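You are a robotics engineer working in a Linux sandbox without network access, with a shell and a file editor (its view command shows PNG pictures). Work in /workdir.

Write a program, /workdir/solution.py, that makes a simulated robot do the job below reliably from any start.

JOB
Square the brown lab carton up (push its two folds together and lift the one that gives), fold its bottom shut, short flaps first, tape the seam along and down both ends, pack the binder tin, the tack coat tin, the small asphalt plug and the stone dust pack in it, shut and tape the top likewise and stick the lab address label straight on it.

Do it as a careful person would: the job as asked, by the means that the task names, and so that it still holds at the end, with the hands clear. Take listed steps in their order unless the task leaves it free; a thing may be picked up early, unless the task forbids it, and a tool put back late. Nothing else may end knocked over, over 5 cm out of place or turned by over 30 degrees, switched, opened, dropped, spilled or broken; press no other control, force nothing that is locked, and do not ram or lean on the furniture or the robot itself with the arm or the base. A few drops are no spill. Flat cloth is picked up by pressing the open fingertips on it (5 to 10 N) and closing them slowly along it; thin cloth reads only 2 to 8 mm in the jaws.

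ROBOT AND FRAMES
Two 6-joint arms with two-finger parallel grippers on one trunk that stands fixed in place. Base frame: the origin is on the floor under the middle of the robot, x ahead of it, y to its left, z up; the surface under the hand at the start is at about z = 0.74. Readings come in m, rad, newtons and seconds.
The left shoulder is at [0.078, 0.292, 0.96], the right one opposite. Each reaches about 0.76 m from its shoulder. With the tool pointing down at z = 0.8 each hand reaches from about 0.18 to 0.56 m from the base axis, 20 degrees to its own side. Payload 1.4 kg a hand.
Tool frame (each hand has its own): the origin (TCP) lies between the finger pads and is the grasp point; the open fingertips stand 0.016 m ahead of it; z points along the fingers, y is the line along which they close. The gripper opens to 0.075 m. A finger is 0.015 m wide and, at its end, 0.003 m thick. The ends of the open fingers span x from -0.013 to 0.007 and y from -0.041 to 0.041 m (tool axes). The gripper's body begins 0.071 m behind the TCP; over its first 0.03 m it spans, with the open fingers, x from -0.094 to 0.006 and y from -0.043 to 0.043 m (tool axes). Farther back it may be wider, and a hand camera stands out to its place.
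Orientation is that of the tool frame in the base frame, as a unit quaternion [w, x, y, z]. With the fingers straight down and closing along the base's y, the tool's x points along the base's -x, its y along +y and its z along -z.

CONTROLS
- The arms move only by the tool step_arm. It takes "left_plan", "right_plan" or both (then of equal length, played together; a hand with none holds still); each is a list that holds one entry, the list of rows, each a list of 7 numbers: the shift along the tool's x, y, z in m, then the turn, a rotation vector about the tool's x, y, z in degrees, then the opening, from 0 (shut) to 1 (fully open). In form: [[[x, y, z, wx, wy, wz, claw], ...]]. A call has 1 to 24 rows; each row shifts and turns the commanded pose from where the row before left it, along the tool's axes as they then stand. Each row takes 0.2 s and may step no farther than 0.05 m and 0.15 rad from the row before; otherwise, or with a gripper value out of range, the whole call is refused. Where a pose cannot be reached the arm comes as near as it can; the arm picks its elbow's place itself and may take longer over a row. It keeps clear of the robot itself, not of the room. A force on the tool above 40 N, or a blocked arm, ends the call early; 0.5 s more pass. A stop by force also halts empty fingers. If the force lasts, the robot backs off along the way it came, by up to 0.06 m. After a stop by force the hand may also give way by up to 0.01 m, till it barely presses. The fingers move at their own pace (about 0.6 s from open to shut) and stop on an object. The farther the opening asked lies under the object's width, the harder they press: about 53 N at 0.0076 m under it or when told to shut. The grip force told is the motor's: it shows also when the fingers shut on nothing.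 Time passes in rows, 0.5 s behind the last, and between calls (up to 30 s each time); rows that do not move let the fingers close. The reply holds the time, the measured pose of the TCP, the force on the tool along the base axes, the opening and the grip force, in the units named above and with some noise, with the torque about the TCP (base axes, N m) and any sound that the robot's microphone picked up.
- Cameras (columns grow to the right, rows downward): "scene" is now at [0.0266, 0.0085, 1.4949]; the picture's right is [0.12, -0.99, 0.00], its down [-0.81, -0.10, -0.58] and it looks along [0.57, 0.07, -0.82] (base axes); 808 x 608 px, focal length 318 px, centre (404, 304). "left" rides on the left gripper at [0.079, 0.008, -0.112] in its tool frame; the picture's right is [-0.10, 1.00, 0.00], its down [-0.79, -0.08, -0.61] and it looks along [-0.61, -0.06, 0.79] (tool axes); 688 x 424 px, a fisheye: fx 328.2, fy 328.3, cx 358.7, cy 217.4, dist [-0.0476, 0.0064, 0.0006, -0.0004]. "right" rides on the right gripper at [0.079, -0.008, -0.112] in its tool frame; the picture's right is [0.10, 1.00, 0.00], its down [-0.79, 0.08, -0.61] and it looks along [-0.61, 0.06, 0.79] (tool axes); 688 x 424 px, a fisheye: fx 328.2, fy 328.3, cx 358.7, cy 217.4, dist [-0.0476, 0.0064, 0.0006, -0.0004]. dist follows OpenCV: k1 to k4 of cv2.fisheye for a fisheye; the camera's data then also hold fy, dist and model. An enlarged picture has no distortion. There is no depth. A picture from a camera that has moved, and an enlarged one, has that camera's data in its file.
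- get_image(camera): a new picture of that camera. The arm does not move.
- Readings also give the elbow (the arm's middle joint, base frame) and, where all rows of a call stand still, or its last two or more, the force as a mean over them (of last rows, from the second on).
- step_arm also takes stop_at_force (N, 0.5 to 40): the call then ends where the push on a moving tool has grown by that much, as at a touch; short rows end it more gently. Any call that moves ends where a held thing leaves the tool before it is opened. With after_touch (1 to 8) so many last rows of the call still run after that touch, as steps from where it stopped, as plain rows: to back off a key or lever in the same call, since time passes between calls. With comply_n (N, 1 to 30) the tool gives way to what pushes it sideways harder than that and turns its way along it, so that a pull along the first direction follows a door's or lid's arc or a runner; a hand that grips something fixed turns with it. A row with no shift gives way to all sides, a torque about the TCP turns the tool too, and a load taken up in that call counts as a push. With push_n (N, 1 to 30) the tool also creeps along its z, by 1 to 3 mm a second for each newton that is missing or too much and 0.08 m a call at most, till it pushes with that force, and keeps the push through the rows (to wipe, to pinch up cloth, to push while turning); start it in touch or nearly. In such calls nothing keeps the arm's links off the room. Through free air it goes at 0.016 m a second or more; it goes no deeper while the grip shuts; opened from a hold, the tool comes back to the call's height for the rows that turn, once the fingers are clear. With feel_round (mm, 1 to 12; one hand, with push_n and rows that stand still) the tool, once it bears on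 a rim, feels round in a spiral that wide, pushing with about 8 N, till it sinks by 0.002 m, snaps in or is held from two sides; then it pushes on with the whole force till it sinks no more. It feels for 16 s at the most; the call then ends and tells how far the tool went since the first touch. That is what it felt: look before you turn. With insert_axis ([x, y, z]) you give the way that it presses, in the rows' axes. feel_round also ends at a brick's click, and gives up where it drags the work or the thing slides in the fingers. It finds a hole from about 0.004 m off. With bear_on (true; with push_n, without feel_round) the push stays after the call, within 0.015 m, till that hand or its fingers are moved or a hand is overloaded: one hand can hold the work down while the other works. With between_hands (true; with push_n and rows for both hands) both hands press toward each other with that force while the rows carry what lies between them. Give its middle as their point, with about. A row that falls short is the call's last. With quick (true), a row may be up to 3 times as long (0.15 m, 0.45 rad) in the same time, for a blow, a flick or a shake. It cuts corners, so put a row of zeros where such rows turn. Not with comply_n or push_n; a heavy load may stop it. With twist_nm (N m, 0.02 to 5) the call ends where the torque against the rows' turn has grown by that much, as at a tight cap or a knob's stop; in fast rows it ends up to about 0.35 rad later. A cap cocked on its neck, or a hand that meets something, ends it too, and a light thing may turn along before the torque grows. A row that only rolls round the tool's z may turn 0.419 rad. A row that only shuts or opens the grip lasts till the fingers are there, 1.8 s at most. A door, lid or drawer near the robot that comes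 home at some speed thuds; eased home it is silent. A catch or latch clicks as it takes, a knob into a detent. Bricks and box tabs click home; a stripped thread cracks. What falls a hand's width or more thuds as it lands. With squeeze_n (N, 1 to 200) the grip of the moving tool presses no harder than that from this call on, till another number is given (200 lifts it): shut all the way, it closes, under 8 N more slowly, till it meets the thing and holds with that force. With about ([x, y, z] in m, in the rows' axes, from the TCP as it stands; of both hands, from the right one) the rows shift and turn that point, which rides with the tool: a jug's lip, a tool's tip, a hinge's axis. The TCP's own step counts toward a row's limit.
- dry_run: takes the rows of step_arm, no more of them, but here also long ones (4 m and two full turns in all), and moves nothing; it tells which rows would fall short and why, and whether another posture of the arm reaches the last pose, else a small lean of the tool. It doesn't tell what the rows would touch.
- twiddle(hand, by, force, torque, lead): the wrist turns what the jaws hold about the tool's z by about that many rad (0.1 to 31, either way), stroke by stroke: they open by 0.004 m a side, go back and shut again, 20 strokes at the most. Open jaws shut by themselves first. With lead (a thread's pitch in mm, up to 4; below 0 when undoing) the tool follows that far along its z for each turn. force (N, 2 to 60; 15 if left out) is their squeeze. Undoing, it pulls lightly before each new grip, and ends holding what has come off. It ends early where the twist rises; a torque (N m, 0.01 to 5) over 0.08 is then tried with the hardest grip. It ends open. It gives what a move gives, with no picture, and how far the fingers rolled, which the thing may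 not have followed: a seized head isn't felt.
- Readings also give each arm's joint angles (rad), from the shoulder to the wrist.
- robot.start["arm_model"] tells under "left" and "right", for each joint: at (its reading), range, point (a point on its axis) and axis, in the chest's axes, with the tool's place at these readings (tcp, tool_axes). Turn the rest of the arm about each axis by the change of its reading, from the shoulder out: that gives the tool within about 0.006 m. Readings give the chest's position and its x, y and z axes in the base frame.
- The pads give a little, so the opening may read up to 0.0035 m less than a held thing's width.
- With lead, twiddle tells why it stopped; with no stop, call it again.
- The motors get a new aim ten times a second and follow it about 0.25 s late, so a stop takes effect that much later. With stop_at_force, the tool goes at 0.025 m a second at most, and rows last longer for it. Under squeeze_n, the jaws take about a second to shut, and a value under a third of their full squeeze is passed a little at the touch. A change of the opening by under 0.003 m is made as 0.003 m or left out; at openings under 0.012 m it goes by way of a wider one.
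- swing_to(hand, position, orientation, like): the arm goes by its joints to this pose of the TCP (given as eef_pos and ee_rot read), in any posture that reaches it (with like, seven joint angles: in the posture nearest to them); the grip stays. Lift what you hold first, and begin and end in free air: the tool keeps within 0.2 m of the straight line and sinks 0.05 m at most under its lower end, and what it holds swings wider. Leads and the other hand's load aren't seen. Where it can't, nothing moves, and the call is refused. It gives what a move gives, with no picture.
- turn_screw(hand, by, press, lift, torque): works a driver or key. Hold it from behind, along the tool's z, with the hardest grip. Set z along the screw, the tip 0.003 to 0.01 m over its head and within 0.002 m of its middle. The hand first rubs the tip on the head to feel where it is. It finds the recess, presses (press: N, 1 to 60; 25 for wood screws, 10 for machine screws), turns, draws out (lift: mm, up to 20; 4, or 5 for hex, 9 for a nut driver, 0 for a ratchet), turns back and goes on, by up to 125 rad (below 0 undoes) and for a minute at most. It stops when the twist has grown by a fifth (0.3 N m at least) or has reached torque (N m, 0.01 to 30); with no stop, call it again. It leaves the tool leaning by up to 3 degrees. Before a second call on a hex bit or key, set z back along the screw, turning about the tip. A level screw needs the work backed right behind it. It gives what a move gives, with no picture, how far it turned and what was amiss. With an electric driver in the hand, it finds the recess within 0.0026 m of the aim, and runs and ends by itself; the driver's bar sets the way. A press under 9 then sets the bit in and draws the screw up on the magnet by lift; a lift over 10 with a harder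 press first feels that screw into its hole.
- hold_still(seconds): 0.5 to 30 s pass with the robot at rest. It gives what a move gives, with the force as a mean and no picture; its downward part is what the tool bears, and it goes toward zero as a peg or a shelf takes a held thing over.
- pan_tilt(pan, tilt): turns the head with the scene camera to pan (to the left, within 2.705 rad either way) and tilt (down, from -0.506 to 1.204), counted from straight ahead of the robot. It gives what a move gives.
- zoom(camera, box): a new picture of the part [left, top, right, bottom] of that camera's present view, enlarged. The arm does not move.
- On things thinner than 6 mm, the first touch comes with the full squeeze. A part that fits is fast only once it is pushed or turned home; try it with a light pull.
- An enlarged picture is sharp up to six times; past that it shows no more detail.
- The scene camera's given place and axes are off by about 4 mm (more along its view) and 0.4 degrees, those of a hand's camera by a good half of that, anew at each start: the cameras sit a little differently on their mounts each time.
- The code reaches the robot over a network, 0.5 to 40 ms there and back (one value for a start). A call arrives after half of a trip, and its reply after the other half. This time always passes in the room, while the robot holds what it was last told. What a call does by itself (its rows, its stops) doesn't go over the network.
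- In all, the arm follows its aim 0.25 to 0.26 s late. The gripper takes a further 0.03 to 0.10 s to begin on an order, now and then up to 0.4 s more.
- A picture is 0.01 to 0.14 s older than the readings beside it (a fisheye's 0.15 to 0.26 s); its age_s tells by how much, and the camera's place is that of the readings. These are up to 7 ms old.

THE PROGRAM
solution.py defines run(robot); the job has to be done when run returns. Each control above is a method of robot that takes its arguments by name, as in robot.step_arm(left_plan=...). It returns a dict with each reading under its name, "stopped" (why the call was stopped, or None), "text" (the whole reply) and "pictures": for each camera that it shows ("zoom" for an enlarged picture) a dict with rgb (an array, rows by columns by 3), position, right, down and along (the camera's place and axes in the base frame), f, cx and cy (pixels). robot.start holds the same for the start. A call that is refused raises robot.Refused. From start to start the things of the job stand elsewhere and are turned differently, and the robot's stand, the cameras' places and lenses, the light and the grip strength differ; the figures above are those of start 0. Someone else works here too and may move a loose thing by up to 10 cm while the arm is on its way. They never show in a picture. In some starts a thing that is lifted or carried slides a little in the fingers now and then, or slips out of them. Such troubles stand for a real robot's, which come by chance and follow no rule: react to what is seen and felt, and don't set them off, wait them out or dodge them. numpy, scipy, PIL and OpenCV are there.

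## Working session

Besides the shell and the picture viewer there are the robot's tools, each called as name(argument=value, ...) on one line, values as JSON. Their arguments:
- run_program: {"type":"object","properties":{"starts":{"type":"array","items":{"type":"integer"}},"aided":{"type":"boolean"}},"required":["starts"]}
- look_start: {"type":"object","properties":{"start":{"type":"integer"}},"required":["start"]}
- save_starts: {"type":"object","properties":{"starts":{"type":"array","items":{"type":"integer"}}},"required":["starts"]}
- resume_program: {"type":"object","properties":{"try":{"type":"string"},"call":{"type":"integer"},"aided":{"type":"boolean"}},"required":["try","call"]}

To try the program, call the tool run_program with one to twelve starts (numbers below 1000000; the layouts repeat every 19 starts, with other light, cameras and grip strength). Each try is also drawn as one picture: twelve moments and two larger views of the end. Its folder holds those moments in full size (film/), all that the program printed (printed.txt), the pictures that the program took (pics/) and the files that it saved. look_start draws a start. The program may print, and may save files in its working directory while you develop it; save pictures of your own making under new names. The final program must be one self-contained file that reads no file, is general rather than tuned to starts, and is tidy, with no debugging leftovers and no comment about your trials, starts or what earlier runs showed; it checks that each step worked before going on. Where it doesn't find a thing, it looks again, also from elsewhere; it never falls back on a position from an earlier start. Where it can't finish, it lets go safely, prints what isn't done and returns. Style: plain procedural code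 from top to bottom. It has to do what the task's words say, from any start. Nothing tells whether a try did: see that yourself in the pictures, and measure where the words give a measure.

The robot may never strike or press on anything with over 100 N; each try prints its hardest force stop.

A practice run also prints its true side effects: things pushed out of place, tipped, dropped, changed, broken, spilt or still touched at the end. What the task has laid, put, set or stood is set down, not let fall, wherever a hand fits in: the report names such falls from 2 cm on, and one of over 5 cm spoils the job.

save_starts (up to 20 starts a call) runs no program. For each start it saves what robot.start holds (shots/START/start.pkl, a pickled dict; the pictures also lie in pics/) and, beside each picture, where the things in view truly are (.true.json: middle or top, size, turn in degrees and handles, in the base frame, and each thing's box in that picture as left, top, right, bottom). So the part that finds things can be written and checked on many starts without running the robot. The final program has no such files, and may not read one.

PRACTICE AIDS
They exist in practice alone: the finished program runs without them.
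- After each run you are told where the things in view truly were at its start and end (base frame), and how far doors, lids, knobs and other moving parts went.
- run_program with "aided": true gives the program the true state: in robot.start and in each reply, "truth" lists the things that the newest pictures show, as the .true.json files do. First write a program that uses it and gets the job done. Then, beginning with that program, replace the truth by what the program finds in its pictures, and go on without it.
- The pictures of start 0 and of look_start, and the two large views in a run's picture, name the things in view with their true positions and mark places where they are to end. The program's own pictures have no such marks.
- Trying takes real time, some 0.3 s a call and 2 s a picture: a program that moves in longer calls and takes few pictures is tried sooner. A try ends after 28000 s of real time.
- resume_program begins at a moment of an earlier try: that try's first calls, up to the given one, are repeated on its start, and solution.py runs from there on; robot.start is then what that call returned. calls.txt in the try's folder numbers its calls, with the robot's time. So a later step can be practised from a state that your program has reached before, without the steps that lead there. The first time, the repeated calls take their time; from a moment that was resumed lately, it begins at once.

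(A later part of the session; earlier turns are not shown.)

```bash
cd /workdir; cat src/10_base.py src/20_shapes.py src/24_room.py
```

```text
"""Square up the lab carton, tape its bottom, pack it, tape its top and label it.

Lengths are in metres, forces in newtons, joint angles in radians and all other angles in degrees.
A pose is a pair of a position and a rotation matrix. The carton's axes are u (along its seam, to
the robot's right) and v (across the seam, away from the robot).
"""
from itertools import product, repeat
from types import SimpleNamespace

import cv2
import numpy as np
from scipy.optimize import least_squares
from scipy.spatial import cKDTree
from scipy.spatial.transform import Rotation

X, Y, Z = np.eye(3)
TABLE = 0.74
SIDE = {"left": 1.0, "right": -1.0}
OTHER = {"left": "right", "right": "left"}
OPEN = 0.075

S = SimpleNamespace()  # what is known of the robot and the table


class Trouble(Exception):
    """A step did not work."""


# ---------------------------------------------------------------- geometry

def unit(v):
    return np.asarray(v, float) / np.linalg.norm(v)


def cos(angle):
    return np.cos(np.radians(angle))


def sin(angle):
    return np.sin(np.radians(angle))


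def cross(a, b):
    return np.array([a[1] * b[2] - a[2] * b[1], a[2] * b[0] - a[0] * b[2], a[0] * b[1] - a[1] * b[0]])


def rot(axis, angle):
    x, y, z = unit(axis)
    k = np.array([[0, -z, y], [z, 0, -x], [-y, x, 0]])
    return np.eye(3) + sin(angle) * k + (1 - cos(angle)) * k @ k


def rotvec(R):
    return Rotation.from_matrix(R).as_rotvec()


def turned(vector):
    return Rotation.from_rotvec(vector).as_matrix()


def heading(v):
    return np.degrees(np.arctan2(v[1], v[0]))


def toward(angle):
    return np.array([cos(angle), sin(angle), 0.0])


def level(p, z):
    return np.array([p[0], p[1], z])


def apart(a, b):
    """Distance in the table's plane."""
    return float(np.hypot(a[0] - b[0], a[1] - b[1]))


def between(a, b, share):
    return a[0] + (b[0] - a[0]) * share, a[1] @ turned(rotvec(a[1].T @ b[1]) * share)


def tool(azimuth=0.0, pitch=0.0, roll=0.0, yaw=0.0):
    """Fingers down with the camera toward the robot, then pitched forward, swung left and rolled."""
    return rot(Z, azimuth) @ rot(Y, -pitch) @ np.diag([-1.0, 1, -1]) @ rot(X, -yaw) @ rot(Z, roll)


def axes(x, z):
    return np.column_stack([x, cross(z, x), z])


def leaning(inward, along, angle):
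    """Fingers that point into a wall and lean along it by an angle, the camera toward the wall."""
    return axes(sin(angle) * inward - cos(angle) * along, cos(angle) * inward + sin(angle) * along)


# ---------------------------------------------------------------- the arms' kinematics

LOW = np.array([-2.583, -1.535, 0.035, -1.535, -1.535, -2.059])
HIGH = np.array([2.583, 2.059, 3.054, 1.535, 1.535, 2.059])
UPPER, FORE, FORE_BEND, WRIST, HAND, CRANK = 0.2639, 0.2522, 0.2402, 0.074, 0.1662, 0.044
STIFFNESS = np.array([80, 80, 80, 10, 10, 10.0])  # of the motors, N m per rad
GIVE = np.array([0, 0.0015, 0.0015, 0.012, 0.012, 0.012])  # between motor and link, rad per N m


def base(hand):
    return np.array([0.06, 0.3 * SIDE[hand], 0.96])


def chain(hand, q):
    """The tool's pose, and a point and an axis for each joint."""
    out = np.array([np.cos(q[0]), np.sin(q[0]), 0.0])
    side = np.array([-out[1], out[0], 0.0])
    pitch = q[1] + q[2] + q[3]
    upper, fore, last, below = (out * np.sin(a) + Z * np.cos(a)
                                for a in (q[1], q[1] + q[2] - FORE_BEND, pitch, pitch + np.pi / 2))
    shoulder = base(hand) + 0.02 * out
    elbow = shoulder + UPPER * upper
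    wrist = elbow + FORE * fore
    knuckle = wrist + WRIST * last
    z = last * np.cos(q[4]) + side * np.sin(q[4])
    x = below * np.cos(q[5]) + cross(z, below) * np.sin(q[5])
    return ((knuckle + HAND * z + CRANK * x, axes(x, z)),
            np.array([base(hand), shoulder, elbow, wrist, knuckle, knuckle]),
            np.array([Z, side, side, side, -below, z]))


def forward(hand, q):
    return chain(hand, q)[0]


def inverse(hand, pose):
    """Joint angles for a pose; beyond its reach the arm is left stretched."""
    p, R = pose
    x, z = R[:, 0], R[:, 2]
    knuckle = p - HAND * z - CRANK * x - base(hand)
    azimuth = np.arctan2(knuckle[1], knuckle[0])
    out = np.array([np.cos(azimuth), np.sin(azimuth), 0.0])
    yaw = np.arcsin(np.clip(z[1] * out[0] - z[0] * out[1], -1, 1))
    pitch = (np.arctan2(z @ out, z[2]) + np.pi / 4) % (2 * np.pi) - np.pi / 4
    below = out * np.cos(pitch) - Z * np.sin(pitch)
    roll = np.arctan2(x @ cross(z, below), x @ below)
    a, b = knuckle @ out - 0.02 - WRIST * np.sin(pitch), knuckle[2] - WRIST * np.cos(pitch)
    bend = np.arccos(np.clip((a * a + b * b - UPPER ** 2 - FORE ** 2) / (2 * UPPER * FORE), -1, 1))
    shoulder = np.arctan2(a, b) - np.arctan2(FORE * np.sin(bend), UPPER + FORE * np.cos(bend))
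    return np.array([azimuth, shoulder, bend + FORE_BEND, pitch - shoulder - bend - FORE_BEND, yaw, roll])


def levers(hand, q, point):
    """How a point on the hand moves with each joint, a row per joint."""
    _, origins, pivots = chain(hand, q)
    return np.cross(pivots, point - origins)


def sag(hand, q):
    """How far each link hangs off its motor under the arm's own weight."""
    (p, R), origins, pivots = chain(hand, q)
    centres = np.array([origins[1:3].mean(0), origins[2:4].mean(0), origins[4], p + R @ [-0.03, 0, -0.1]])
    carried = np.array([[1, 1, .35, .65]] * 2 + [[0, 1, .35, .65], [0, 0, .35, .65]] + [[0, 0, 0, .65]] * 2)
    moments = carried @ centres - carried.sum(1)[:, None] * origins
    return -9.81 * GIVE * (pivots[:, 0] * moments[:, 1] - pivots[:, 1] * moments[:, 0])


def true_pose(hand, q, error):
    """Where the tool is when the motors read q, given the six joints' and the base's errors."""
    p, R = forward(hand, q + error[:6] + sag(hand, q))
    return p + error[6:9], R


def motor_angles(hand, pose):
    """What the motors must read for the tool to be truly at a pose."""
    q = inverse(hand, (pose[0] - S.error[hand][6:9], pose[1]))
    return q - S.error[hand][:6] - sag(hand, q)


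def freedom(hand, pose):
    """How far the nearest joint is from its limit; below zero the pose is out of reach."""
    q = inverse(hand, (pose[0] - S.error[hand][6:9], pose[1]))
    stretch = 0.5 * (q[2] - FORE_BEND - 0.15)
    q = q - S.error[hand][:6]
    return min((q - LOW).min(), (HIGH - q).min(), stretch)


def pushing(hand, pose, force, point=None):
    """The aim that makes the soft arm, resting at a pose, push with a force at a point (the fingertips)."""
    point = tip_of(pose) if point is None else point
    q = inverse(hand, pose)
    return forward(hand, q + levers(hand, q, point) @ force * (1 / STIFFNESS + GIVE))


def tip_of(pose):
    return pose[0] + 0.016 * pose[1][:, 2]


def tip_at(point, R, offset=(0, 0, 0)):
    """The pose that puts the fingertips, or a spot beside them in tool axes, at a point."""
    return point - R @ (np.asarray(offset) + 0.016 * Z), R


def moved(pose, shift):
    return pose[0] + shift, pose[1]


# ---------------------------------------------------------------- shapes of the things

ITEMS = {"binder tin": ("red", (0.0275, 0.0275, 0.018)),
         "tack coat tin": ("blue", (0.0275, 0.0275, 0.018)),
         "small asphalt plug": ("dark", (0.0255, 0.0255, 0.019)),
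         "stone dust pack": ("green", (0.0375, 0.025, 0.017))}
PACK = "stone dust pack"
POSTER = np.array([0.42, 0.3])
POSTER_LEAN = 30.0
LABEL = np.array([0.114, 0.076])
LABEL_Z = 0.815
GUN_Z = 0.769
GUN_HUB = np.array([0.036, 0.009, 0.0])
GUN_ROLLER = np.array([0.142, -0.0505, 0.0])
LONG, SHORT, WALL, FLAP, BOARD = 0.25, 0.17, 0.101, 0.086, 0.004
FLAT = 2.0  # the angle between the walls of the carton as it comes


def part(centre, R, half, round_=False):
    """A box, or a cylinder about its third axis."""
    return SimpleNamespace(centre=np.asarray(centre, float), R=R, half=np.asarray(half, float), round=round_)


def placed(parts, p, R):
    return [part(p + R @ a.centre, R @ a.R, a.half, a.round) for a in parts]


BOX_CORNERS = np.array(list(product((-1, 1), repeat=3)), float)
RIM_POINTS = np.array([[cos(a), sin(a), z] for a in range(0, 360, 15) for z in (-1, 1)])


def corners(a):
    return a.centre + ((RIM_POINTS if a.round else BOX_CORNERS) * a.half) @ a.R.T


def stacked(parts):
    return tuple(np.array([getattr(a, field) for a in parts]) for field in ("centre", "R", "half", "round"))


def gaps(stack, points):
    """From each point to the nearest of the stacked parts, below zero inside it."""
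    centres, turns, halves, round_ = stack
    d = np.abs((points - centres[:, None]) @ turns)
    d[round_, :, 0], d[round_, :, 1] = np.hypot(d[round_, :, 0], d[round_, :, 1]), 0
    x, y, z = np.moveaxis(d - halves[:, None], -1, 0)
    deepest = np.maximum(np.maximum(x, y), z)
    return np.where(deepest < 0, deepest, np.sqrt(sum(np.maximum(a, 0) ** 2 for a in (x, y, z)))).min(0)


def skin(parts, spacing=0.02):
    """Points spread over the surfaces of parts."""
    points = []
    for a in parts:
        if a.round:
            points.append(np.vstack([corners(a), a.centre + a.R[:, 2] * a.half[2], a.centre - a.R[:, 2] * a.half[2]]))
        else:
            grid = np.array(list(product(*(np.linspace(-1, 1, int(2 * h / spacing) + 2) for h in a.half))))
            points.append(a.centre + (grid[np.abs(grid).max(1) == 1] * a.half) @ a.R.T)
    return np.vstack(points)


GUN = [part(GUN_HUB, np.eye(3), (0.054, 0.054, 0.026), True),
       part((-0.092, -0.018, 0), np.eye(3), (0.063, 0.011, 0.016)),
       part(GUN_ROLLER, np.eye(3), (0.013, 0.013, 0.026), True),
       part((0.108, -0.022, 0), rot(Z, -40), (0.032, 0.01, 0.026)),
       part((-0.03, 0, -0.028), np.eye(3), (0.025, 0.033, 0.001))]


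def carton_parts(centre, R, fold=90.0, upper=(0, 0, 0, 0), lower=(0, 0, 0, 0)):
    """Walls and flaps. R holds u, the way across and the way up the tube; the flaps' angles are
    those of the left, right, near and far one, 0 when open and 90 when shut."""
    slant = toward(fold)
    walls = ((-LONG / 2 * X, slant, SHORT, 1), (LONG / 2 * X, slant, SHORT, -1),
             (-SHORT / 2 * slant, X, LONG, -1), (SHORT / 2 * slant, X, LONG, 1))
    parts = []
    for k, (middle, along, length, sense) in enumerate(walls):
        out = sense * cross(Z, along)
        middle = middle + BOARD / 2 * out
        parts.append(part(middle, axes(along, Z), (length / 2, BOARD / 2, WALL / 2)))
        for up, angles in ((Z, upper), (-Z, lower)):
            way = cos(angles[k]) * up - sin(angles[k]) * out
            hinge = middle + (WALL / 2 - BOARD * (length == SHORT)) * up
            parts.append(part(hinge + FLAP / 2 * way, axes(along, way), (length / 2 - 0.003, BOARD / 2, FLAP / 2)))
    return placed(parts, centre, R)


def carton_centre(thing):
    height = {"lying": BOARD + SHORT / 2 * sin(thing.fold), "on flaps": WALL / 2 + FLAP, "upright": WALL / 2 + 0.002}
    return level(thing.at, TABLE + height[thing.stance])


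def shape(name, thing):
    """The parts of a thing that stands at thing.at, turned by thing.yaw."""
    R = rot(Z, thing.yaw)
    if name == "carton":
        R = R @ rot(X, 90) if thing.stance == "lying" else R
        return carton_parts(carton_centre(thing), R, thing.fold, thing.upper, thing.lower)
    if name == "gun":
        return placed(GUN, level(thing.at, GUN_Z), R)
    if name == "label":
        return [part(level(thing.at, LABEL_Z), R, (*LABEL / 2, 0.0005))]
    if name == "feeder":
        return [part(level(thing.at, TABLE + 0.0375), R, (0.059, 0.06, 0.0375))]
    if name == "poster":
        R = R @ rot(Y, thing.lean)
        return [part(level(thing.at, TABLE + 0.002) + POSTER[1] / 2 * R[:, 2], R, (0.0005, *POSTER / 2))]
    half = ITEMS[name][1]
    return [part(level(thing.at, TABLE + half[2]), R, half, name != PACK)]


def changed(thing, **changes):
    return SimpleNamespace(**{**vars(thing), **changes})


def wedge(sense):
    """Points on one shut finger."""
    rows = [np.linspace([0.007 + 0.009 * s, sense * thick, 0.016 - 0.058 * s],
                        [-0.008 - 0.052 * s, sense * thick, 0.016 - 0.058 * s], 2 + int(3 * s))
            for s in np.linspace(0, 1, 5) for thick in (0, 0.003 + 0.023 * s)]
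    return np.vstack(rows + [skin([part((-0.037, sense * 0.014, -0.054), np.eye(3), (0.055, 0.014, 0.008))], 0.03)])


FINGERS = (wedge(1), wedge(-1))
HAND_BLOCKS = [skin([part(centre, np.eye(3), half)], 0.03) for centre, half in (
    ((-0.038, 0, -0.068), (0.058, 0.045, 0.012)), ((-0.055, 0, -0.108), (0.045, 0.035, 0.028)),
    ((-0.043, 0, -0.168), (0.043, 0.042, 0.032)), ((0.085, 0, -0.12), (0.015, 0.02, 0.015)),
    ((0.035, 0, -0.12), (0.035, 0.005, 0.005)))]


def hand_blocks(width):
    """The hand as clouds of points in tool axes, each one convex."""
    return [FINGERS[0] + width / 2 * Y, FINGERS[1] - width / 2 * Y] + HAND_BLOCKS


# ---------------------------------------------------------------- room for the arms

BODY = [part((-0.055, 0, 0.43), np.eye(3), (0.2, 0.45, 0.43)), part((0, 0, 0.8), np.eye(3), (0.055, 0.055, 0.8), True),
        *(part(level(base(hand), 0.8), np.eye(3), (0.06, 0.06, 0.16), True) for hand in SIDE)]
HAND_CLOUDS = {}


def obstacles(ignore=(), **supposed):
    """All solid parts, stacked for gaps(); things can be left out, or supposed to be elsewhere."""
    things = {**S.things, **supposed}
    parts = BODY + [a for name, thing in things.items() if name not in ignore for a in shape(name, thing)]
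    if "table" not in ignore:
        parts = parts + [part((0.7, 0, TABLE - 0.3), np.eye(3), (0.6, 1.0, 0.3))]
    return stacked(parts)


def arm_cloud(hand, pose, opening=None):
    """Balls that cover the hand, its load and the forearm: centres and radii. Also the joints' places."""
    opening = round(S.claw[hand] if opening is None else opening, 3)
    if opening not in HAND_CLOUDS:
        HAND_CLOUDS[opening] = np.vstack(hand_blocks(opening))
    points = HAND_CLOUDS[opening]
    if S.held[hand]:
        points = np.vstack([points, S.held[hand].skin])
    joints = chain(hand, inverse(hand, pose))[1]
    links = np.vstack([np.linspace(joints[2], joints[3], 8), np.linspace(joints[3], joints[4], 3)[1:]])
    return np.vstack([pose[0] + points @ pose[1].T, links]), np.r_[np.zeros(len(points)), np.full(10, 0.036)], joints


def room(hand, pose, world, opening=None):
    """How far the arm stays from the obstacles and from itself; below zero also out of its reach."""
    free = 0.4 * freedom(hand, pose)
    if free < 0:
        return free
    points, radii, joints = arm_cloud(hand, pose, opening)
    bone = unit(joints[2] - joints[1])
    near = points[:-10] - joints[1]
    own = np.linalg.norm(near - np.clip(near @ bone, 0, UPPER)[:, None] * bone, axis=1).min() - 0.035
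    return min(free, own, (gaps(world, points) - radii).min())


def spacing(name, thing):
    """How far a thing would stay from the other things and the robot's body."""
    return gaps(obstacles([name, "table"]), skin(shape(name, thing), 0.03)).min()


def between_arms(poses, openings=None):
    (a, ra, _), (b, rb, _) = (arm_cloud(hand, poses[hand], openings and openings[hand]) for hand in SIDE)
    reach, nearest = cKDTree(b).query(a)
    back, origin = cKDTree(a).query(b[-10:])
    return min((reach - ra - rb[nearest]).min(), (back - ra[origin] - rb[-10:]).min()) - 0.02


def roomiest(options, measure, enough=0.012):
    """The first option whose measures are all large enough, or else the one whose least is largest."""
    best, most = None, -np.inf
    for option in options:
        least = np.inf
        for value in measure(option):
            least = min(least, value)
            if least <= most:
                break
        if least >= enough:
            return option, least
        if least > most:
            best, most = option, least
    return best, most


def rows_between(a, b, step, turn):
    angle = np.arccos(np.clip((np.trace(a[1].T @ b[1]) - 1) / 2, -1, 1))
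    return max(1, int(np.ceil(max(np.linalg.norm(b[0] - a[0]) / step, angle / turn) - 1e-6)))


def joint_path(hand, a, b):
    start, end = inverse(hand, a), inverse(hand, b)
    probe = [forward(hand, start + (end - start) * s) for s in np.linspace(0, 1, 5)]
    count = 4 * max(rows_between(*pair, 0.004, 0.013) for pair in zip(probe, probe[1:])) // 10 + 1
    return [forward(hand, start + (end - start) * (k + 1) / count) for k in range(count - 1)] + [b]


def route(hand, start, goal, other=None):
    """A path that keeps clear of everything, and of the other arm if its pose is given; else None."""
    world = obstacles()

    def clearance(pose):
        free = room(hand, pose, world)
        return free if other is None or free < 0 else min(free, between_arms({hand: pose, OTHER[hand]: other}))

    ends = [(end[0], clearance(end) - 0.004) for end in (start, goal)]

    def leg(a, b):
        path = joint_path(hand, a, b)
        for pose in path[len(path) // 2::-4] + path[len(path) // 2::4] + path:
            if clearance(pose) < min(0.02, *(free + 0.2 * np.linalg.norm(pose[0] - p) for p, free in ends)):
                return None
        return path

    def exits(end):
        shifts = (0.06 * Z, -0.07 * end[1][:, 2], 0.14 * Z, 0.08 * (Z + SIDE[hand] * Y), 0.1 * SIDE[hand] * Y)
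        return [end] + [moved(end, shift) for shift in shifts if leg(end, moved(end, shift))]

    if direct := leg(start, goal):
        return direct
    outs, ins = exits(start), exits(goal)
    for a, b in sorted(product(range(len(outs)), range(len(ins))), key=sum)[1:]:
        if middle := leg(outs[a], ins[b]):
            return (joint_path(hand, start, outs[a]) if a else []) + middle + (joint_path(hand, ins[b], goal) if b else [])
    chance, centre = np.random.default_rng(0), (inverse(hand, start) + inverse(hand, goal)) / 2
    for k in range(400):
        via = forward(hand, np.clip(centre + chance.normal(size=6) * (0.25 + k / 400), LOW + 0.15, HIGH - 0.15))
        if clearance(via) > 0.03:
            first = next((joint_path(hand, start, a) + path for a in outs if (path := leg(a, via))), None)
            last = first and next((path + joint_path(hand, b, goal) for b in ins if (path := leg(via, b))), None)
            if last:
                return first + last
    return None
```

```bash
cd /workdir; cat src/60_handling.py; cat dev/harness.py
```

```text
# ---------------------------------------------------------------- taking and putting down

HOVER = 0.07


def carried(grasp, thing, target):
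    """The hand's pose when the thing that it grasps has got to a target."""
    turn = rot(Z, target.yaw - thing.yaw)
    return level(target.at, 0) + turn @ (grasp[0] - level(thing.at, 0)), turn @ grasp[1]


def above(pose, height):
    return moved(pose, height * (Z - pose[1][:, 2]) / 2)


def access(hand, pose, world, opening):
    """The room at a pose and above it."""
    return (room(hand, above(pose, height), world, opening) for height in (0, HOVER))


def choose(options, measure, what, enough=0.012, least=0.0):
    option, free = roomiest(options, measure, enough)
    if free < least:
        raise Trouble(f"there is no room to {what}")
    return option


def spot(hand, name):
    """Check with the hand's camera that a thing is still in its place; gives that place more exactly."""
    known = S.things[name]
    wait(0.5)
    seen = refine(name, photo(hand), known)
    if not seen or apart(seen.at, known.at) > 0.015:
        raise Trouble(f"the {name} is no longer where it was")
    return changed(seen, yaw=known.yaw + (seen.yaw - known.yaw + 90) % 180 - 90)


def fasten(hand, name, grasp, weight, centre):
    """From now on the thing goes with the hand."""
    (p, R), thing = grasp, S.things.pop(name)
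    S.held[hand] = SimpleNamespace(name=name, thing=thing, grasp=grasp, width=width(hand), weight=weight,
                                   centre=R.T @ (centre - p), skin=(skin(shape(name, thing)) - p) @ R)


def check_load(hand):
    load = S.held[hand]
    if load and abs(width(hand) - load.width) > 0.006:
        S.held[hand], S.things[load.name] = None, changed(load.thing, at=pose(hand)[0][:2])
        raise Trouble(f"the {load.name} slipped out of the fingers")


def take(hand, name, grasp, opening, size, weight, squeeze):
    travel({hand: above(grasp, HOVER)}, opening)
    seen = spot(hand, name)
    grasp = carried(grasp, S.things[name], seen)
    note(name, seen)
    move({hand: [above(grasp, 0.02)]}, 0.012)
    move({hand: [grasp]}, 0.005)
    settle({hand: grasp})
    grip(hand, 0.0, squeeze_n=squeeze)
    wait(0.8)
    if abs(width(hand) - size) > 0.006:
        grip(hand, opening)
        raise Trouble(f"the {name} was not gripped")
    fasten(hand, name, grasp, weight, level(seen.at, grasp[0][2]) + 0.01 * toward(seen.yaw) * (name == "gun"))
    S.held[hand].opening = opening


def lift(hand):
    move({hand: [above(S.held[hand].grasp, 0.04)]}, 0.006)
    check_load(hand)


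def lower(hand, goal, opening):
    """Set the load down and let go of it."""
    check_load(hand)
    move({hand: [moved(goal, 0.012 * Z)]})
    settle({hand: moved(goal, 0.012 * Z)}, 0.002)
    shift(hand, -0.015 * Z, 0.004)
    check_load(hand)
    S.held[hand] = None
    play({hand: [S.aim[hand]] * 2})
    grip(hand, opening)


def put_down(hand, target):
    load = S.held[hand]
    goal = carried(load.grasp, load.thing, target)
    travel({hand: above(goal, 0.04)})
    lower(hand, goal, load.opening)
    S.things[load.name] = target
    move({hand: [above(S.aim[hand], HOVER)]}, 0.015)


def withdraw():
    """Back out of whatever the hands were doing, and put back what they hold."""
    for hand in SIDE:
        here, world = pose(hand), obstacles()
        if room(hand, here, world) < 0.02:
            ways = (0.07 * Z, -0.07 * here[1][:, 2], 0.05 * (Z + SIDE[hand] * Y), 0.06 * SIDE[hand] * Y)
            out, _ = roomiest([moved(here, way) for way in ways],
                              lambda end: (room(hand, between(here, end, s), world) / s for s in (0.3, 0.6, 1)), 0.02)
            move({hand: [here, out]})
    for hand, load in S.held.items():
        if load and load.name != "label":
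            check_load(hand)
            park(OTHER[hand])
            put_down(hand, load.thing)
    park()


# ---------------------------------------------------------------- the tape gun's places

GUN_OPENING = 0.05
TAPING_GRIP = np.array([-0.055, -0.018, 0.003])


def moving_grasps(gun):
    """By the handle, with the camera toward its end."""
    return [(level(gun.at, GUN_Z) + rot(Z, gun.yaw) @ [along, -0.018, 0.003], tool(gun.yaw, pitch))
            for pitch, along in product((0, 12, -12), (-0.075, -0.06))]


def taping_grasp(gun):
    """By the handle, with the camera toward the roller."""
    return level(gun.at, GUN_Z) + rot(Z, gun.yaw) @ TAPING_GRIP, tool(gun.yaw - 180)


def regauge_gun():
    """The gun may slide and swivel in the fingers; the hand's camera tells how it now lies in them.
    The first look, while it is still flat on the table, is the zero for the swivel."""
    load, looks, (p, R) = S.held["right"], LOOKS["gun"], pose("right")

    def grasp(n):
        turn = load.grasp[1] @ rot(Y, n[2])
        return load.grasp[0] + turn @ [n[0], 0, n[1]], turn

    def parts_for(n):
        turn = R @ grasp(n)[1].T
        return placed(looks.parts[1:], p + turn @ (level(load.thing.at, GUN_Z) - grasp(n)[0]), turn @ rot(Z, load.thing.yaw))

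    view = aimed(photo("right"), parts_for(np.zeros(3))[0].centre, 0.09, 300)
    fit = match(view, "red", parts_for, np.zeros(3), [0.004, 0, 3])
    if fit.share < 0.85:
        raise Trouble("the gun does not lie right in the fingers")
    load.grasp = grasp(fit.numbers - vars(load).setdefault("zero", fit.numbers[2] * Z))


def take_gun(grasp):
    take("right", "gun", grasp, GUN_OPENING, 0.022, 4.9, 200)


def move_gun(targets, for_taping):
    """Carry the gun to the first of some places that has room."""
    gun, here = S.things["gun"], obstacles()

    def measures(option):
        target, grasp = option
        yield from access("right", grasp, here, GUN_OPENING)
        yield spacing("gun", target) - 0.02 * for_taping
        there = obstacles(gun=target)
        yield from access("right", carried(grasp, gun, target), there, GUN_OPENING)
        if for_taping:
            yield from access("right", taping_grasp(target), there, GUN_OPENING)

    grasps = sorted(moving_grasps(gun), key=lambda grasp: -min(0.012, *access("right", grasp, here, GUN_OPENING)))
    enough = min(0.012, *access("right", grasps[0], here, GUN_OPENING)) - 0.002
    target, grasp = choose(product(targets, grasps[:3]), measures, "put the gun down", enough)
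    take_gun(grasp)
    lift("right")
    if S.gun_home is None:
        S.gun_home = S.held["right"].thing
    put_down("right", target)
    if apart(locate("gun").at, target.at) > 0.025:
        raise Trouble("the gun is not where it was put")


def stage_gun():
    """Out of the carton's way, and turned so that it can be taken for taping."""
    locate("gun")
    front, _, right, _ = S.table
    stages = [SimpleNamespace(at=(base("right") + reach * toward(azimuth))[:2], yaw=azimuth + turn)
              for reach, azimuth, turn in product((0.3, 0.34, 0.38, 0.42), range(-75, 0, 8), (95, 80, 110))]
    hubs = [(stage, stage.at + (rot(Z, stage.yaw) @ GUN_HUB)[:2]) for stage in stages]
    move_gun([stage for stage, (x, y) in sorted(hubs, key=lambda pair: max(pair[1][1], -0.58))
              if x > front + 0.075 and y > right + 0.075], True)


def return_gun():
    locate("gun")
    move_gun([changed(S.gun_home, at=S.gun_home.at + (dx, dy)) for dx, dy in product((0, 0.02, -0.02), (0, -0.02, 0.02))], False)


import pickle as _pickle, time as _time, os as _os, sys as _sys, builtins as _b, traceback as _tb
np.set_printoptions(precision=3,suppress=True,linewidth=220)
_G=globals(); TRACE=_G.get('TRACE',()); RESUME=_G.get('RESUME'); LAST=_G.get('LAST',99); ONLY=_G.get('ONLY')
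_N=[0]; _TRUTH={}
def print(*a,**k):
    with open('log.txt','a') as f: _b.print('%d %.0f'%(_N[0],S.reply['time']),*a,**k,file=f)
_solve=solve_errors
def solve_errors(reference,pictures):
    _pickle.dump((reference,pictures,S.things,S.overview,S.table,_TRUTH),open('calib.pkl','wb'))
    r=_solve(reference,pictures); print('solved',len(r[2]),(r[0]['scene']*1000).round(1),*[(np.degrees(r[0][h][:6]).round(1),(r[0][h][6:]*1000).round(0)) for h in SIDE])
    return r
_ask=ask
def ask(control,**kw):
    r=_ask(control,**kw); _N[0]+=1
    for t in r.get('truth') or []: _TRUTH[t['name']]=dict(t,n=_N[0])
    h=[l for l in r['text'].split('\n') if l.startswith('heard')]
    if any('thud' in l for l in h): print('  !!',*h)
    if r.get('stopped') and 'stop_at_force' not in kw: print('  !! stopped',r['stopped'])
    return r
def _t(n,age=3):
    t=_TRUTH.get(n); return t if t and t['n']>=_N[0]-age else None
def _g(p):
    """truth -> the program's frame"""
    p=np.array(p,float); a,d=getattr(S,'gauge',(0,np.zeros(2))); return rot(Z,a)@p+[*d,0]
_find=find_things
def find_things():
    _find(); P=[(th.at,_TRUTH[_NAME.get(n,n)]['centre'][:2]) for n,th in S.things.items() if n in LOOKS and _NAME.get(n,n) in _TRUTH]
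    if len(P)>2:
        A,B=np.array(P).transpose(1,0,2); a,b=A-A.mean(0),B-B.mean(0); ang=np.degrees(np.arctan2((b[:,0]*a[:,1]-b[:,1]*a[:,0]).sum(),(a*b).sum()))
        S.gauge=(ang,A.mean(0)-rot(Z,ang)[:2,:2]@B.mean(0)); print('  gauge %.2f'%ang,((A.mean(0)-B.mean(0))*1000).round(1),[((x-_g([*y,0])[:2])*1000).round().tolist() for x,y in P])
def _carton():
    g=lambda n:_t(('brown lab carton '+n).strip()); l,r,f,b=g('left wall'),g('right wall'),g(''),g('back wall'); s=''; c=yaw=None
    if l and r:
        l,r=np.array(l['centre']),np.array(r['centre']); c=(l+r)/2; yaw=heading(r-l)
    elif f and b: c=(np.array(f['centre'])+b['centre'])/2; yaw=f['yaw']
    elif f and (l or r):
        w=l or r; yaw=f['yaw']; c=np.array(w['centre'])+(1 if l else -1)*0.127*toward(yaw)
    a=lambda n:'%.0f'%g(n)['now'] if g(n) else '-'
    s='wall %s bot %s top %s'%(a('left wall') if g('left wall') else a('right wall'),*[','.join(a(f'{n} {e} flap') for n in('left','right','back','front')) for e in('bottom','top')])
    if l is not None and r is not None: s='L%s R%s '%(_g(l),_g(r))*('carry_carton' in FINE)+s
    return (None,None,s) if c is None else (_g(c),yaw+getattr(S,'gauge',[0])[0],s)
_NAME={'gun':'red tape gun','label':'lab address label','feeder':'label feeder'}
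def _err(name,th):
    t=_t(_NAME.get(name,name))
    if not t or not th: return '%s %s'%(name,None if not th else th.at.round(3))
    return '%s err %s %s'%(name,((th.at-_g(t['centre'])[:2])*1000).round(1),'%.1f'%((th.yaw-t['yaw']-90*(name=='label')+90)%180-90) if name in('gun','label',PACK) else '')
_match=match; _M=[None]; _MS=[]
def match(*a,**k):
    _M[0]=_match(*a,**k); _MS.append(_M[0]); return _M[0]
_see=see_carton
def see_carton(*a,**k):
    try: th=_see(*a,**k)
    except Trouble: print('  see_carton failed',max(_MS[-max(1,len(a)):],key=lambda m:m.score),_carton()); raise
    c,yaw,s=_carton()
    print('  carton',th.stance,th.at.round(3),'%.1f fold %.1f'%(th.yaw,th.fold),'share %.2f'%max(_MS[-max(1,len(a)):],key=lambda m:m.score).share,*(('err',((th.at-c[:2])*1000).round(1),'%.1f'%((th.yaw-yaw+90)%180-90)) if c is not None else ()),s); return th
_refine=refine
def refine(name,picture,guess):
    th=_refine(name,picture,guess)
    if picture is not S.overview: print('  seen',picture.camera,_err(name,th),'share %.2f vis %.2f'%(_M[0].share,_M[0].visible))
    return th
_regauge=regauge_gun
def regauge_gun():
    try: _regauge()
    finally: print('  regauge',_M[0].numbers,'%.2f'%_M[0].share)
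_choose=choose
def brief(o):
    if isinstance(o,SimpleNamespace): return '(%.2f %.2f %.0f)'%(*o.at[:2],o.yaw)
    if isinstance(o,np.ndarray): return str(o.round(3)) if o.ndim==1 else 'z'+str(o[:,2].round(2))
    if isinstance(o,(tuple,list)): return '['+' '.join(map(brief,o))+']'
    return str(o)
def choose(options,measure,what,*a):
    o=_choose(options,measure,what,*a); print('  choose',what,brief(o),'%.0f'%(1000*min(measure(o)))); return o
_play=play
FINE=_G.get('FINE',{})
def play(paths,**k):
    fine=[FINE[f.name] for f in _tb.extract_stack() if f.name in FINE]; n=max(map(len,paths.values()))
    if fine and n>fine[0] and not any(f.name in('travel','park') for f in _tb.extract_stack()):
        for i in range(0,n,fine[0]): play({h:p[i:i+fine[0]] or p[-1:] for h,p in paths.items()},**k)
        return
    try: r=_play(paths,**k)
    except Trouble:
        print('  !! at',[(f.name,f.lineno) for f in _tb.extract_stack()][-4:-1],*[(h,tip(h),S.reply[h+'_force']) for h in SIDE]); ask('get_image',camera='scene'); raise
    st=[f for f in _tb.extract_stack() if f.name in TRACE]
    if st and not any(f.name in('travel','park') for f in _tb.extract_stack()):
        ask('get_image',camera='scene'); c,yaw,s=_carton(); o=''
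        for h in paths:
            p,R=pose(h); o+=' %s tip %s off %s F %s w %.3f'%(h[0],tip(h),((p-S.aim[h][0])*1000).round(0),np.round(S.reply[h+'_force']),width(h))
            if st[-1].name=='carry_carton': o=o[:o.rindex(' off')]+' y%.0f F%.0f'%(R[1,1]*100,S.reply[h+'_force'][1])
            if S.held[h] and (t:=_t(_NAME.get(S.held[h].name,S.held[h].name))): o+=' %s %s y%s t%s'%(S.held[h].name[:3],_g(t['centre']),t['yaw'],t['tilt'])
        print('   ',st[-1].name[:6],st[-1].lineno,o,'|',None if c is None else c.round(3),None if yaw is None else round(yaw,1),s,S.heard[-30:].replace('heard: ',''))
    return r
def _state(): return {k:v for k,v in vars(S).items() if k not in('robot','reply')}
def run(robot):
    first=0
    if RESUME:
        vars(S).update(_pickle.load(open('/workdir/runs/%s/ckpt%d.pkl'%RESUME,'rb'))); S.robot,S.reply=robot,robot.start; first=RESUME[1]; _N[0]=S.calls
        S.unsure=set(SIDE)
    else: begin(robot)
    steps=list(enumerate(STEPS))[first:LAST+1] if not ONLY else [(n,STEPS[n] if isinstance(n,int) else n) for n in ONLY if not isinstance(n,int) or n>=first]
    for k,(number,(what,step,*arguments)) in enumerate(steps):
        number=number if isinstance(number,int) else 50+k
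        S.calls=_N[0]; _pickle.dump(_state(),open('ckpt%d.pkl'%number,'wb')); print('== step',number,what,'cpu %.0f'%_time.process_time())
        try: ok=attempt(_G[step.__name__] if not isinstance(step,str) else _G[step],*arguments)
        except Exception: print(_tb.format_exc()); _b.print('CRASH in',what); return
        if not ok: print('FAILED',what); _b.print('FAILED',what); return
    S.calls=_N[0]; _pickle.dump(_state(),open('ckpt%d.pkl'%(number+1),'wb')); print('== end')
    park(); ask('get_image',camera='scene'); print(_carton())
```

```bash
cd /workdir; cat src/40_finding.py; cat src/70_turning.py
```

```text
# ---------------------------------------------------------------- finding the things

def patch(centre, half, round_=False):
    return part(centre, np.eye(3), half, round_)


def look(colour, z, radius, parts, paints=(1,)):
    """A thing's colour, the height and radius to look at, and its parts that have the colour (1) or hide it (0)."""
    return SimpleNamespace(colour=colour, z=z, radius=radius, parts=parts, paints=paints)


TIN = [patch(-0.005 * Z, (0.0268, 0.0268, 0.013), True), patch(0.013 * Z, (0.0275, 0.0275, 0.005), True),
       patch(0.018 * Z, (0.0245, 0.0245, 0), True)]
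LOOKS = {"gun": look("red", GUN_Z, 0.2, [patch((-0.089, -0.018, 0), (0.062, 0.0098, 0.0148)),
                                         patch(GUN_HUB + 0.0265 * Z, (0.036, 0.036, 0), True)], (1, 1)),
         "label": look("white", LABEL_Z, 0.11, [patch(0 * Z, (*LABEL / 2, 0))]),
         "binder tin": look("red", 0.758, 0.08, TIN, (1, 0, 1)),
         "tack coat tin": look("blue", 0.758, 0.08, TIN, (1, 0, 1)),
         "small asphalt plug": look("dark", 0.759, 0.08, [patch(0 * Z, ITEMS["small asphalt plug"][1], True)]),
         PACK: look("green", 0.757, 0.09, [patch(0 * Z, ITEMS[PACK][1]), patch(0.017 * Z, (0.028, 0.0185, 0))], (1, 0))}
MAP_STEP = 0.003


def table_map(picture, colour, z, ignore=()):
    """A colour's likeness seen from straight above, and the place of each cell."""
    grid = np.stack(np.meshgrid(np.arange(0.08, 1.1, MAP_STEP), np.arange(-0.9, 0.9, MAP_STEP), [z]), -1)[:, :, 0]
    image = likeness(picture.rgb, table_colour(picture), colour) * (1 - hidden(picture, ignore))
    return sample(picture, image, grid), grid


def blob(picture, colour, z, radius, ignore=()):
    """The place on the table where a colour best fills a disc and not the ring round it."""
    values, grid = table_map(picture, colour, z, ignore)
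    front, back, right, left = S.table
    on_table = (grid[..., 0] > front) & (grid[..., 0] < back - 0.03) & (grid[..., 1] > right + 0.03) & (grid[..., 1] < left - 0.03)
    reach = int(1.6 * radius / MAP_STEP)
    distance = np.hypot(*(np.indices((2 * reach + 1,) * 2) - reach)) * MAP_STEP
    disc, ring = distance < radius, (distance > 1.25 * radius) & (distance < 1.6 * radius)
    response = cv2.filter2D(values, -1, np.float32(disc / disc.sum() - ring / ring.sum())) * on_table
    return grid[np.unravel_index(response.argmax(), response.shape)]


def find_table(picture):
    """Front, back, right and left edge. The robot's plate may hide the front one."""
    values, grid = table_map(picture, "table", TABLE)
    xs, ys = grid[0, :, 0], grid[:, 0, 1]
    depth, span = int(0.7 / MAP_STEP), int(1.4 / MAP_STEP)
    across = np.convolve(values[:, (xs > 0.35) & (xs < 0.75)].mean(1) - 0.3, np.ones(span), "valid")
    right = ys[across.argmax()]
    profile = values[(ys > right + 0.03) & (ys < right + 1.37)].mean(0)
    drop = np.convolve(profile, np.r_[-np.ones(6), np.ones(6)], "same")
    back = xs[depth:][drop[depth:-6].argmax()]
    return np.array([back - 0.7, back, right, right + 1.4])


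def find_poster(picture):
    """The instruction sheet that leans at the back of the table."""
    view = aimed(picture, np.array([S.table[0] + 0.53, S.table[2:].mean(), TABLE + 0.12]), 0.42, 600)
    white = likeness(view.rgb, view.grey, "white") * (1 - hidden(view))
    shapes = cv2.findContours(np.uint8(white > 0.5), cv2.RETR_EXTERNAL, cv2.CHAIN_APPROX_SIMPLE)[0]
    inner = [cv2.convexHull(a) for a in shapes if a.min() > 0]
    if not inner:
        raise Trouble("the instruction sheet is not in view")
    view.rgb[:] = view.grey
    cv2.fillConvexPoly(view.rgb, max(inner, key=cv2.contourArea), (1.4 * view.grey).clip(0, 255).tolist())

    def sheet(n):
        return SimpleNamespace(at=n[:2], yaw=n[2], lean=POSTER_LEAN)

    fit = match(view, "white", lambda n: shape("poster", sheet(n)), [S.table[0] + 0.46, S.table[2:].mean(), 0], [0.03, 0.03, 3])
    if fit.share < 0.85:
        raise Trouble("the instruction sheet is not in view")
    return sheet(fit.numbers)


def refine(name, picture, guess):
    """A small thing's place from one picture, near a guess; None if it isn't seen there."""
    looks = LOOKS[name]
    view = aimed(picture, level(guess.at, looks.z), looks.radius, 300)
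    others = [other for other in S.things if other != name and other != "poster" and (name, other) != ("label", "feeder")]
    away = 0.018 * toward(heading(view.R[:, 2]))[:2]
    starts = {"gun": [(0, 0)], "label": [(0, 0), (0, -30), (0, 30)], PACK: [(0, a) for a in range(0, 180, 30)]}.get(name)

    def parts_for(n):
        return placed(looks.parts, level(n, looks.z), rot(Z, n[2]))

    fit = max((match(view, looks.colour, parts_for, [*(guess.at[:2] + step * away), guess.yaw + turn],
                     [0.012, 0.012, 8 * bool(starts)], others, looks.paints)
               for step, turn in starts or [(0, 0), (-1, 0), (1, 0)]), key=lambda fit: fit.score)
    if fit.share > 0.65 and fit.visible > (0.2 if name == "gun" else 0.45):
        return SimpleNamespace(at=fit.numbers[:2], yaw=fit.numbers[2])
    return None


def search(name, picture):
    """A first guess of a small thing's place from a picture of the whole table."""
    colour, z = LOOKS[name].colour, LOOKS[name].z
    others = [other for other in S.things if other != name and (name, other) != ("label", "feeder")]
    if name == "label":
        return SimpleNamespace(at=blob(picture, colour, z, 0.048, others), yaw=0.0)
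    if name != "gun":
        return SimpleNamespace(at=blob(picture, colour, z, 0.035 if name == PACK else 0.028, others), yaw=0.0)
    hub = blob(picture, "gun", GUN_Z, 0.054, others)
    red = likeness(picture.rgb, table_colour(picture), "red")
    yaws = np.arange(-180, 180, 2.0)
    handle = np.linspace([-0.15, -0.018, 0], [-0.04, -0.018, 0], 12) - GUN_HUB
    yaw = yaws[sample(picture, red, np.array([hub + handle @ rot(Z, a).T for a in yaws])).mean(1).argmax()]
    return SimpleNamespace(at=hub - rot(Z, yaw) @ GUN_HUB, yaw=yaw)


def note(name, thing):
    if name == "label":
        thing.yaw = (thing.yaw + 90) % 180 - 90
        S.things["feeder"] = changed(thing, at=thing.at + 0.026 * toward(thing.yaw)[:2])
    S.things[name] = thing
    return thing


def seen_from_head(name, guess):
    for _ in range(3):
        thing = refine(name, close_up(level(guess.at, LOOKS[name].z), LOOKS[name].radius), guess)
        if not thing or apart(thing.at, guess.at) < 0.02:
            return thing
        guess = thing
    return None


def seen_from_hands(name):
    """Search the table with the hands' cameras."""
    for (hand, side), (x, y) in product(SIDE.items(), ((0.55, 0.42), (0.55, 0.15), (0.35, 0.52))):
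        stop = next(viewpoints(hand, np.array([x, side * y, TABLE]), unit([-0.3, 0.2 * side, 1]), 0.28, 0.38), None)
        if stop:
            park(OTHER[hand])
            travel({hand: stop})
            wait(0.5)
            picture = photo(hand)
            thing = refine(name, picture, search(name, picture))
            if thing and apart(thing.at, (x, side * y)) < 0.25:
                return thing
    return None


def locate(name):
    """Find a small thing anew: where it was, elsewhere on the table, or hidden from the head."""
    survey()
    thing = name in S.things and seen_from_head(name, S.things[name])
    thing = thing or seen_from_head(name, search(name, S.overview)) or seen_from_hands(name)
    if not thing:
        raise Trouble(f"the {name} was not found")
    return note(name, thing)


def survey():
    """With the arms out of the way, note the small things that have been moved."""
    park()
    S.overview = photo("scene")
    for name in [name for name in LOOKS if name in S.things]:
        known = S.things[name]
        thing = refine(name, S.overview, known)
        if not thing or apart(thing.at, known.at) > 0.012:
            guess = search(name, S.overview)
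            if apart(guess.at, known.at) < 0.13 and (thing := seen_from_head(name, guess)):
                note(name, thing)


def see_carton(*guesses):
    """Fit the carton's place, and its fold angle while no flaps hold it square; keep the guess that fits best."""
    guesses = guesses or [S.things["carton"]]
    centre = carton_centre(guesses[0])
    view = aimed(close_up(centre, 0.3), centre, 0.34)

    def fitted(guess):
        loose = guess.fold > FLAT and not any(guess.upper + guess.lower)
        fit = match(view, "card", lambda n: shape("carton", changed(guess, at=n[:2], yaw=n[2], fold=n[3])),
                    [*guess.at[:2], guess.yaw, guess.fold], [0.016, 0.016, 5, 6 * loose], ["gun"])
        return fit, changed(guess, at=fit.numbers[:2], yaw=fit.numbers[2], fold=fit.numbers[3])

    fit, carton = max(map(fitted, guesses), key=lambda pair: pair[0].score)
    if fit.share < 0.85 or fit.visible < 0.35:
        raise Trouble("the carton is not seen as it should be")
    return note("carton", carton)


def find_flat_carton():
    values, grid = table_map(S.overview, "bare card", TABLE + 0.012, ["poster", "gun"])
    solid = cv2.morphologyEx(np.uint8(values > 0.5), cv2.MORPH_OPEN, np.ones((7, 7), np.uint8))
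    count, labels, stats, _ = cv2.connectedComponentsWithStats(cv2.dilate(solid, np.ones((5, 5), np.uint8)))
    if count < 2:
        raise Trouble("the flat carton is not in view")
    points = grid[labels == 1 + stats[1:, cv2.CC_STAT_AREA].argmax()]
    way = np.linalg.eigh(np.cov(points[:, :2].T))[1][:, 1]
    see_carton(SimpleNamespace(at=points.mean(0)[:2], yaw=heading(way) % 180 - 180, stance="lying", fold=FLAT,
                               upper=(0, 0, 0, 0), lower=(0, 0, 0, 0)))


def look_round():
    """Find the table and what the head sees on it."""
    park()
    S.overview, S.things = photo("scene"), {name: S.things[name] for name in S.things if name == "poster"}
    S.table = find_table(S.overview)
    if "poster" not in S.things:
        note("poster", find_poster(S.overview))
    for name in ("gun", "carton", "label", *ITEMS):
        if name == "carton":
            find_flat_carton()
        elif thing := seen_from_head(name, search(name, S.overview)):
            note(name, thing)


def find_things():
    look_round()
    for name in LOOKS:
        if name not in S.things:
            locate(name)


# ---------------------------------------------------------------- carrying and turning the carton

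TIP_EDGE = 0.007 * X  # the fingertips' edge on the camera's side
SHUT = (90, 90, 90, 90)
CLASP_FORCE = 11


def quartered(carton):
    """The carton after a quarter turn that takes its near side up."""
    if carton.stance != "lying":
        return changed(carton, stance="lying", upper=carton.lower, lower=carton.upper)
    return changed(carton, stance="upright" if carton.lower == SHUT else "on flaps")


def clasp(hand, hold, stop, out=0.0, force=0.0):
    """Open fingertips on an end wall at a stop of the carton's flight. They hold only if they lean less than 45."""
    (swing, lean, roll), (point, yaw, done) = hold, stop
    inward = SIDE[hand] * toward(yaw)
    R = leaning(inward, sin(swing - done) * toward(yaw + 90) - cos(swing - done) * Z, lean) @ rot(Z, roll)
    touch = point - inward * (LONG / 2 + BOARD + out)
    return pushing(hand, tip_at(touch, R, cos(roll) * TIP_EDGE), force * inward, touch)


def flight(carton, target, turn, offset):
    """The carton's way just over the table: the point that the hands hold, the yaw and the turn so far."""
    centre, u, v = frame(carton)
    held = centre + offset[0] * v + offset[1] * Z
    profile = (np.vstack([corners(a) for a in shape("carton", carton)]) - held) @ np.column_stack([v, Z])
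    end = carton_centre(target) + (offset[0] * cos(turn) + offset[1] * sin(turn)) * toward(target.yaw + 90)
    stops = []
    for share in np.linspace(0, 1, 19 if turn else 5):
        depth = (profile @ [sin(turn * share), -cos(turn * share)]).max()
        stops.append((level(held + (end - held) * share, TABLE + depth),
                      carton.yaw + (target.yaw - carton.yaw) * share, turn * share))
    return stops


def carry_carton(targets, turn=0):
    """Between both hands to the first of some places that has room, with a quarter turn if asked."""
    carton, others, here = S.things["carton"], obstacles(["carton"]), obstacles()
    rise = (0.025 if turn else 0.012) * Z
    holds = list(product((58, 50, 66, 42) if turn else (0, 15, -15, 30, -30, 45, -45), (35, 30, 38), (0, 180)))
    if not turn:
        offsets = [(0, 0)] if carton.stance == "on flaps" else [(0, 0.025), (0, 0.037)]
    elif carton.stance == "lying":
        offsets = [(-0.022 * (carton.lower == SHUT), up) for up in (0.03, 0.04, 0.015)]
    else:
        offsets = [(0, 0), (-0.02, 0)]

    def best_hold(hand, target, offset):
        stops, there = flight(carton, target, turn, offset), obstacles(carton=target)

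        def measures(hold):
            for stop, world in ((stops[0], here), (stops[-1], there)):
                yield room(hand, clasp(hand, hold, stop, 0.02), world, OPEN)
                yield room(hand, clasp(hand, hold, stop), others, OPEN)
                yield 0.4 * freedom(hand, clasp(hand, hold, stop, 0, CLASP_FORCE)) + 0.004
            yield from (room(hand, moved(clasp(hand, hold, stop), rise), others, OPEN) for stop in stops[1::4])
        return roomiest(holds, measures, 0.01)

    def measures(option):
        yield spacing("carton", option[0]) - 0.005
        yield from (best_hold(hand, *option)[1] for hand in SIDE)

    target, offset = choose(product(targets, offsets), measures, "carry the carton", 0.007)
    stops, chosen = flight(carton, target, turn, offset), {hand: best_hold(hand, target, offset)[0] for hand in SIDE}

    def hands(stop, up=0.0, out=0.0, force=0.0):
        return {hand: moved(clasp(hand, hold, stop, out, force), up * rise) for hand, hold in chosen.items()}

    def check():
        if abs(np.linalg.norm(tip("left") - tip("right")) - LONG - 0.012) > 0.022:
            raise Trouble("the carton is not between the hands")

    travel(hands(stops[0], out=0.03), OPEN)
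    move(together(hands(stops[0], out=0.01), hands(stops[0]), hands(stops[0], force=CLASP_FORCE)), 0.008)
    check()
    move(together(*(hands(stop, 1, force=CLASP_FORCE) for stop in stops)), 0.012)
    move(together(hands(stops[-1], force=CLASP_FORCE)), 0.005)
    note("carton", target)
    check()
    move(together(hands(stops[-1], force=5), hands(stops[-1]), hands(stops[-1], out=0.03)), 0.008)


def places(carton, x, y, spread=0.02):
    """Places for the carton round a wanted one, the nearest first."""
    steps = sorted(product((0, -1, 1, -2), (0, -1, 1, -2, 2)), key=lambda step: np.hypot(*step))
    return [changed(carton, at=np.array([x, y]) + spread * np.array(step), yaw=-90.0, fold=90.0) for step in steps
            if x + spread * step[0] > S.table[0] + 0.095]


def work_places(carton):
    return places(carton, max(0.39, S.table[0] + 0.125), -0.12)


def turning_places(carton):
    return work_places(carton)[:1] + [changed(place, yaw=yaw) for y, yaw in ((-0.08, -90.0), (-0.12, -102.0))
                                      for place in places(carton, max(0.37, S.table[0] + 0.125), y)[:9]]


def bring_carton(targets, tolerance=0.025):
    """See to it that the carton stands square to the robot at one of some places."""
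    for _ in range(3):
        survey()
        carton = see_carton()
        wanted = choose(targets(carton), lambda place: [spacing("carton", place)], "put the carton", 0.017)
        if apart(carton.at, wanted.at) < tolerance and abs(carton.yaw - wanted.yaw) < 5:
            return carton
        carry_carton([place for place in targets(carton) if apart(place.at, wanted.at) < tolerance])
    raise Trouble("the carton does not stay where it is put")


def turn_carton(stance):
    for _ in range(4):
        survey()
        guesses = [S.things["carton"]]
        for _ in range(3):
            guesses.append(quartered(guesses[-1]))
        carton = see_carton(*guesses)
        if carton.stance == stance:
            return
        carry_carton(turning_places(quartered(carton)), 90)
    raise Trouble("the carton does not stand")
```

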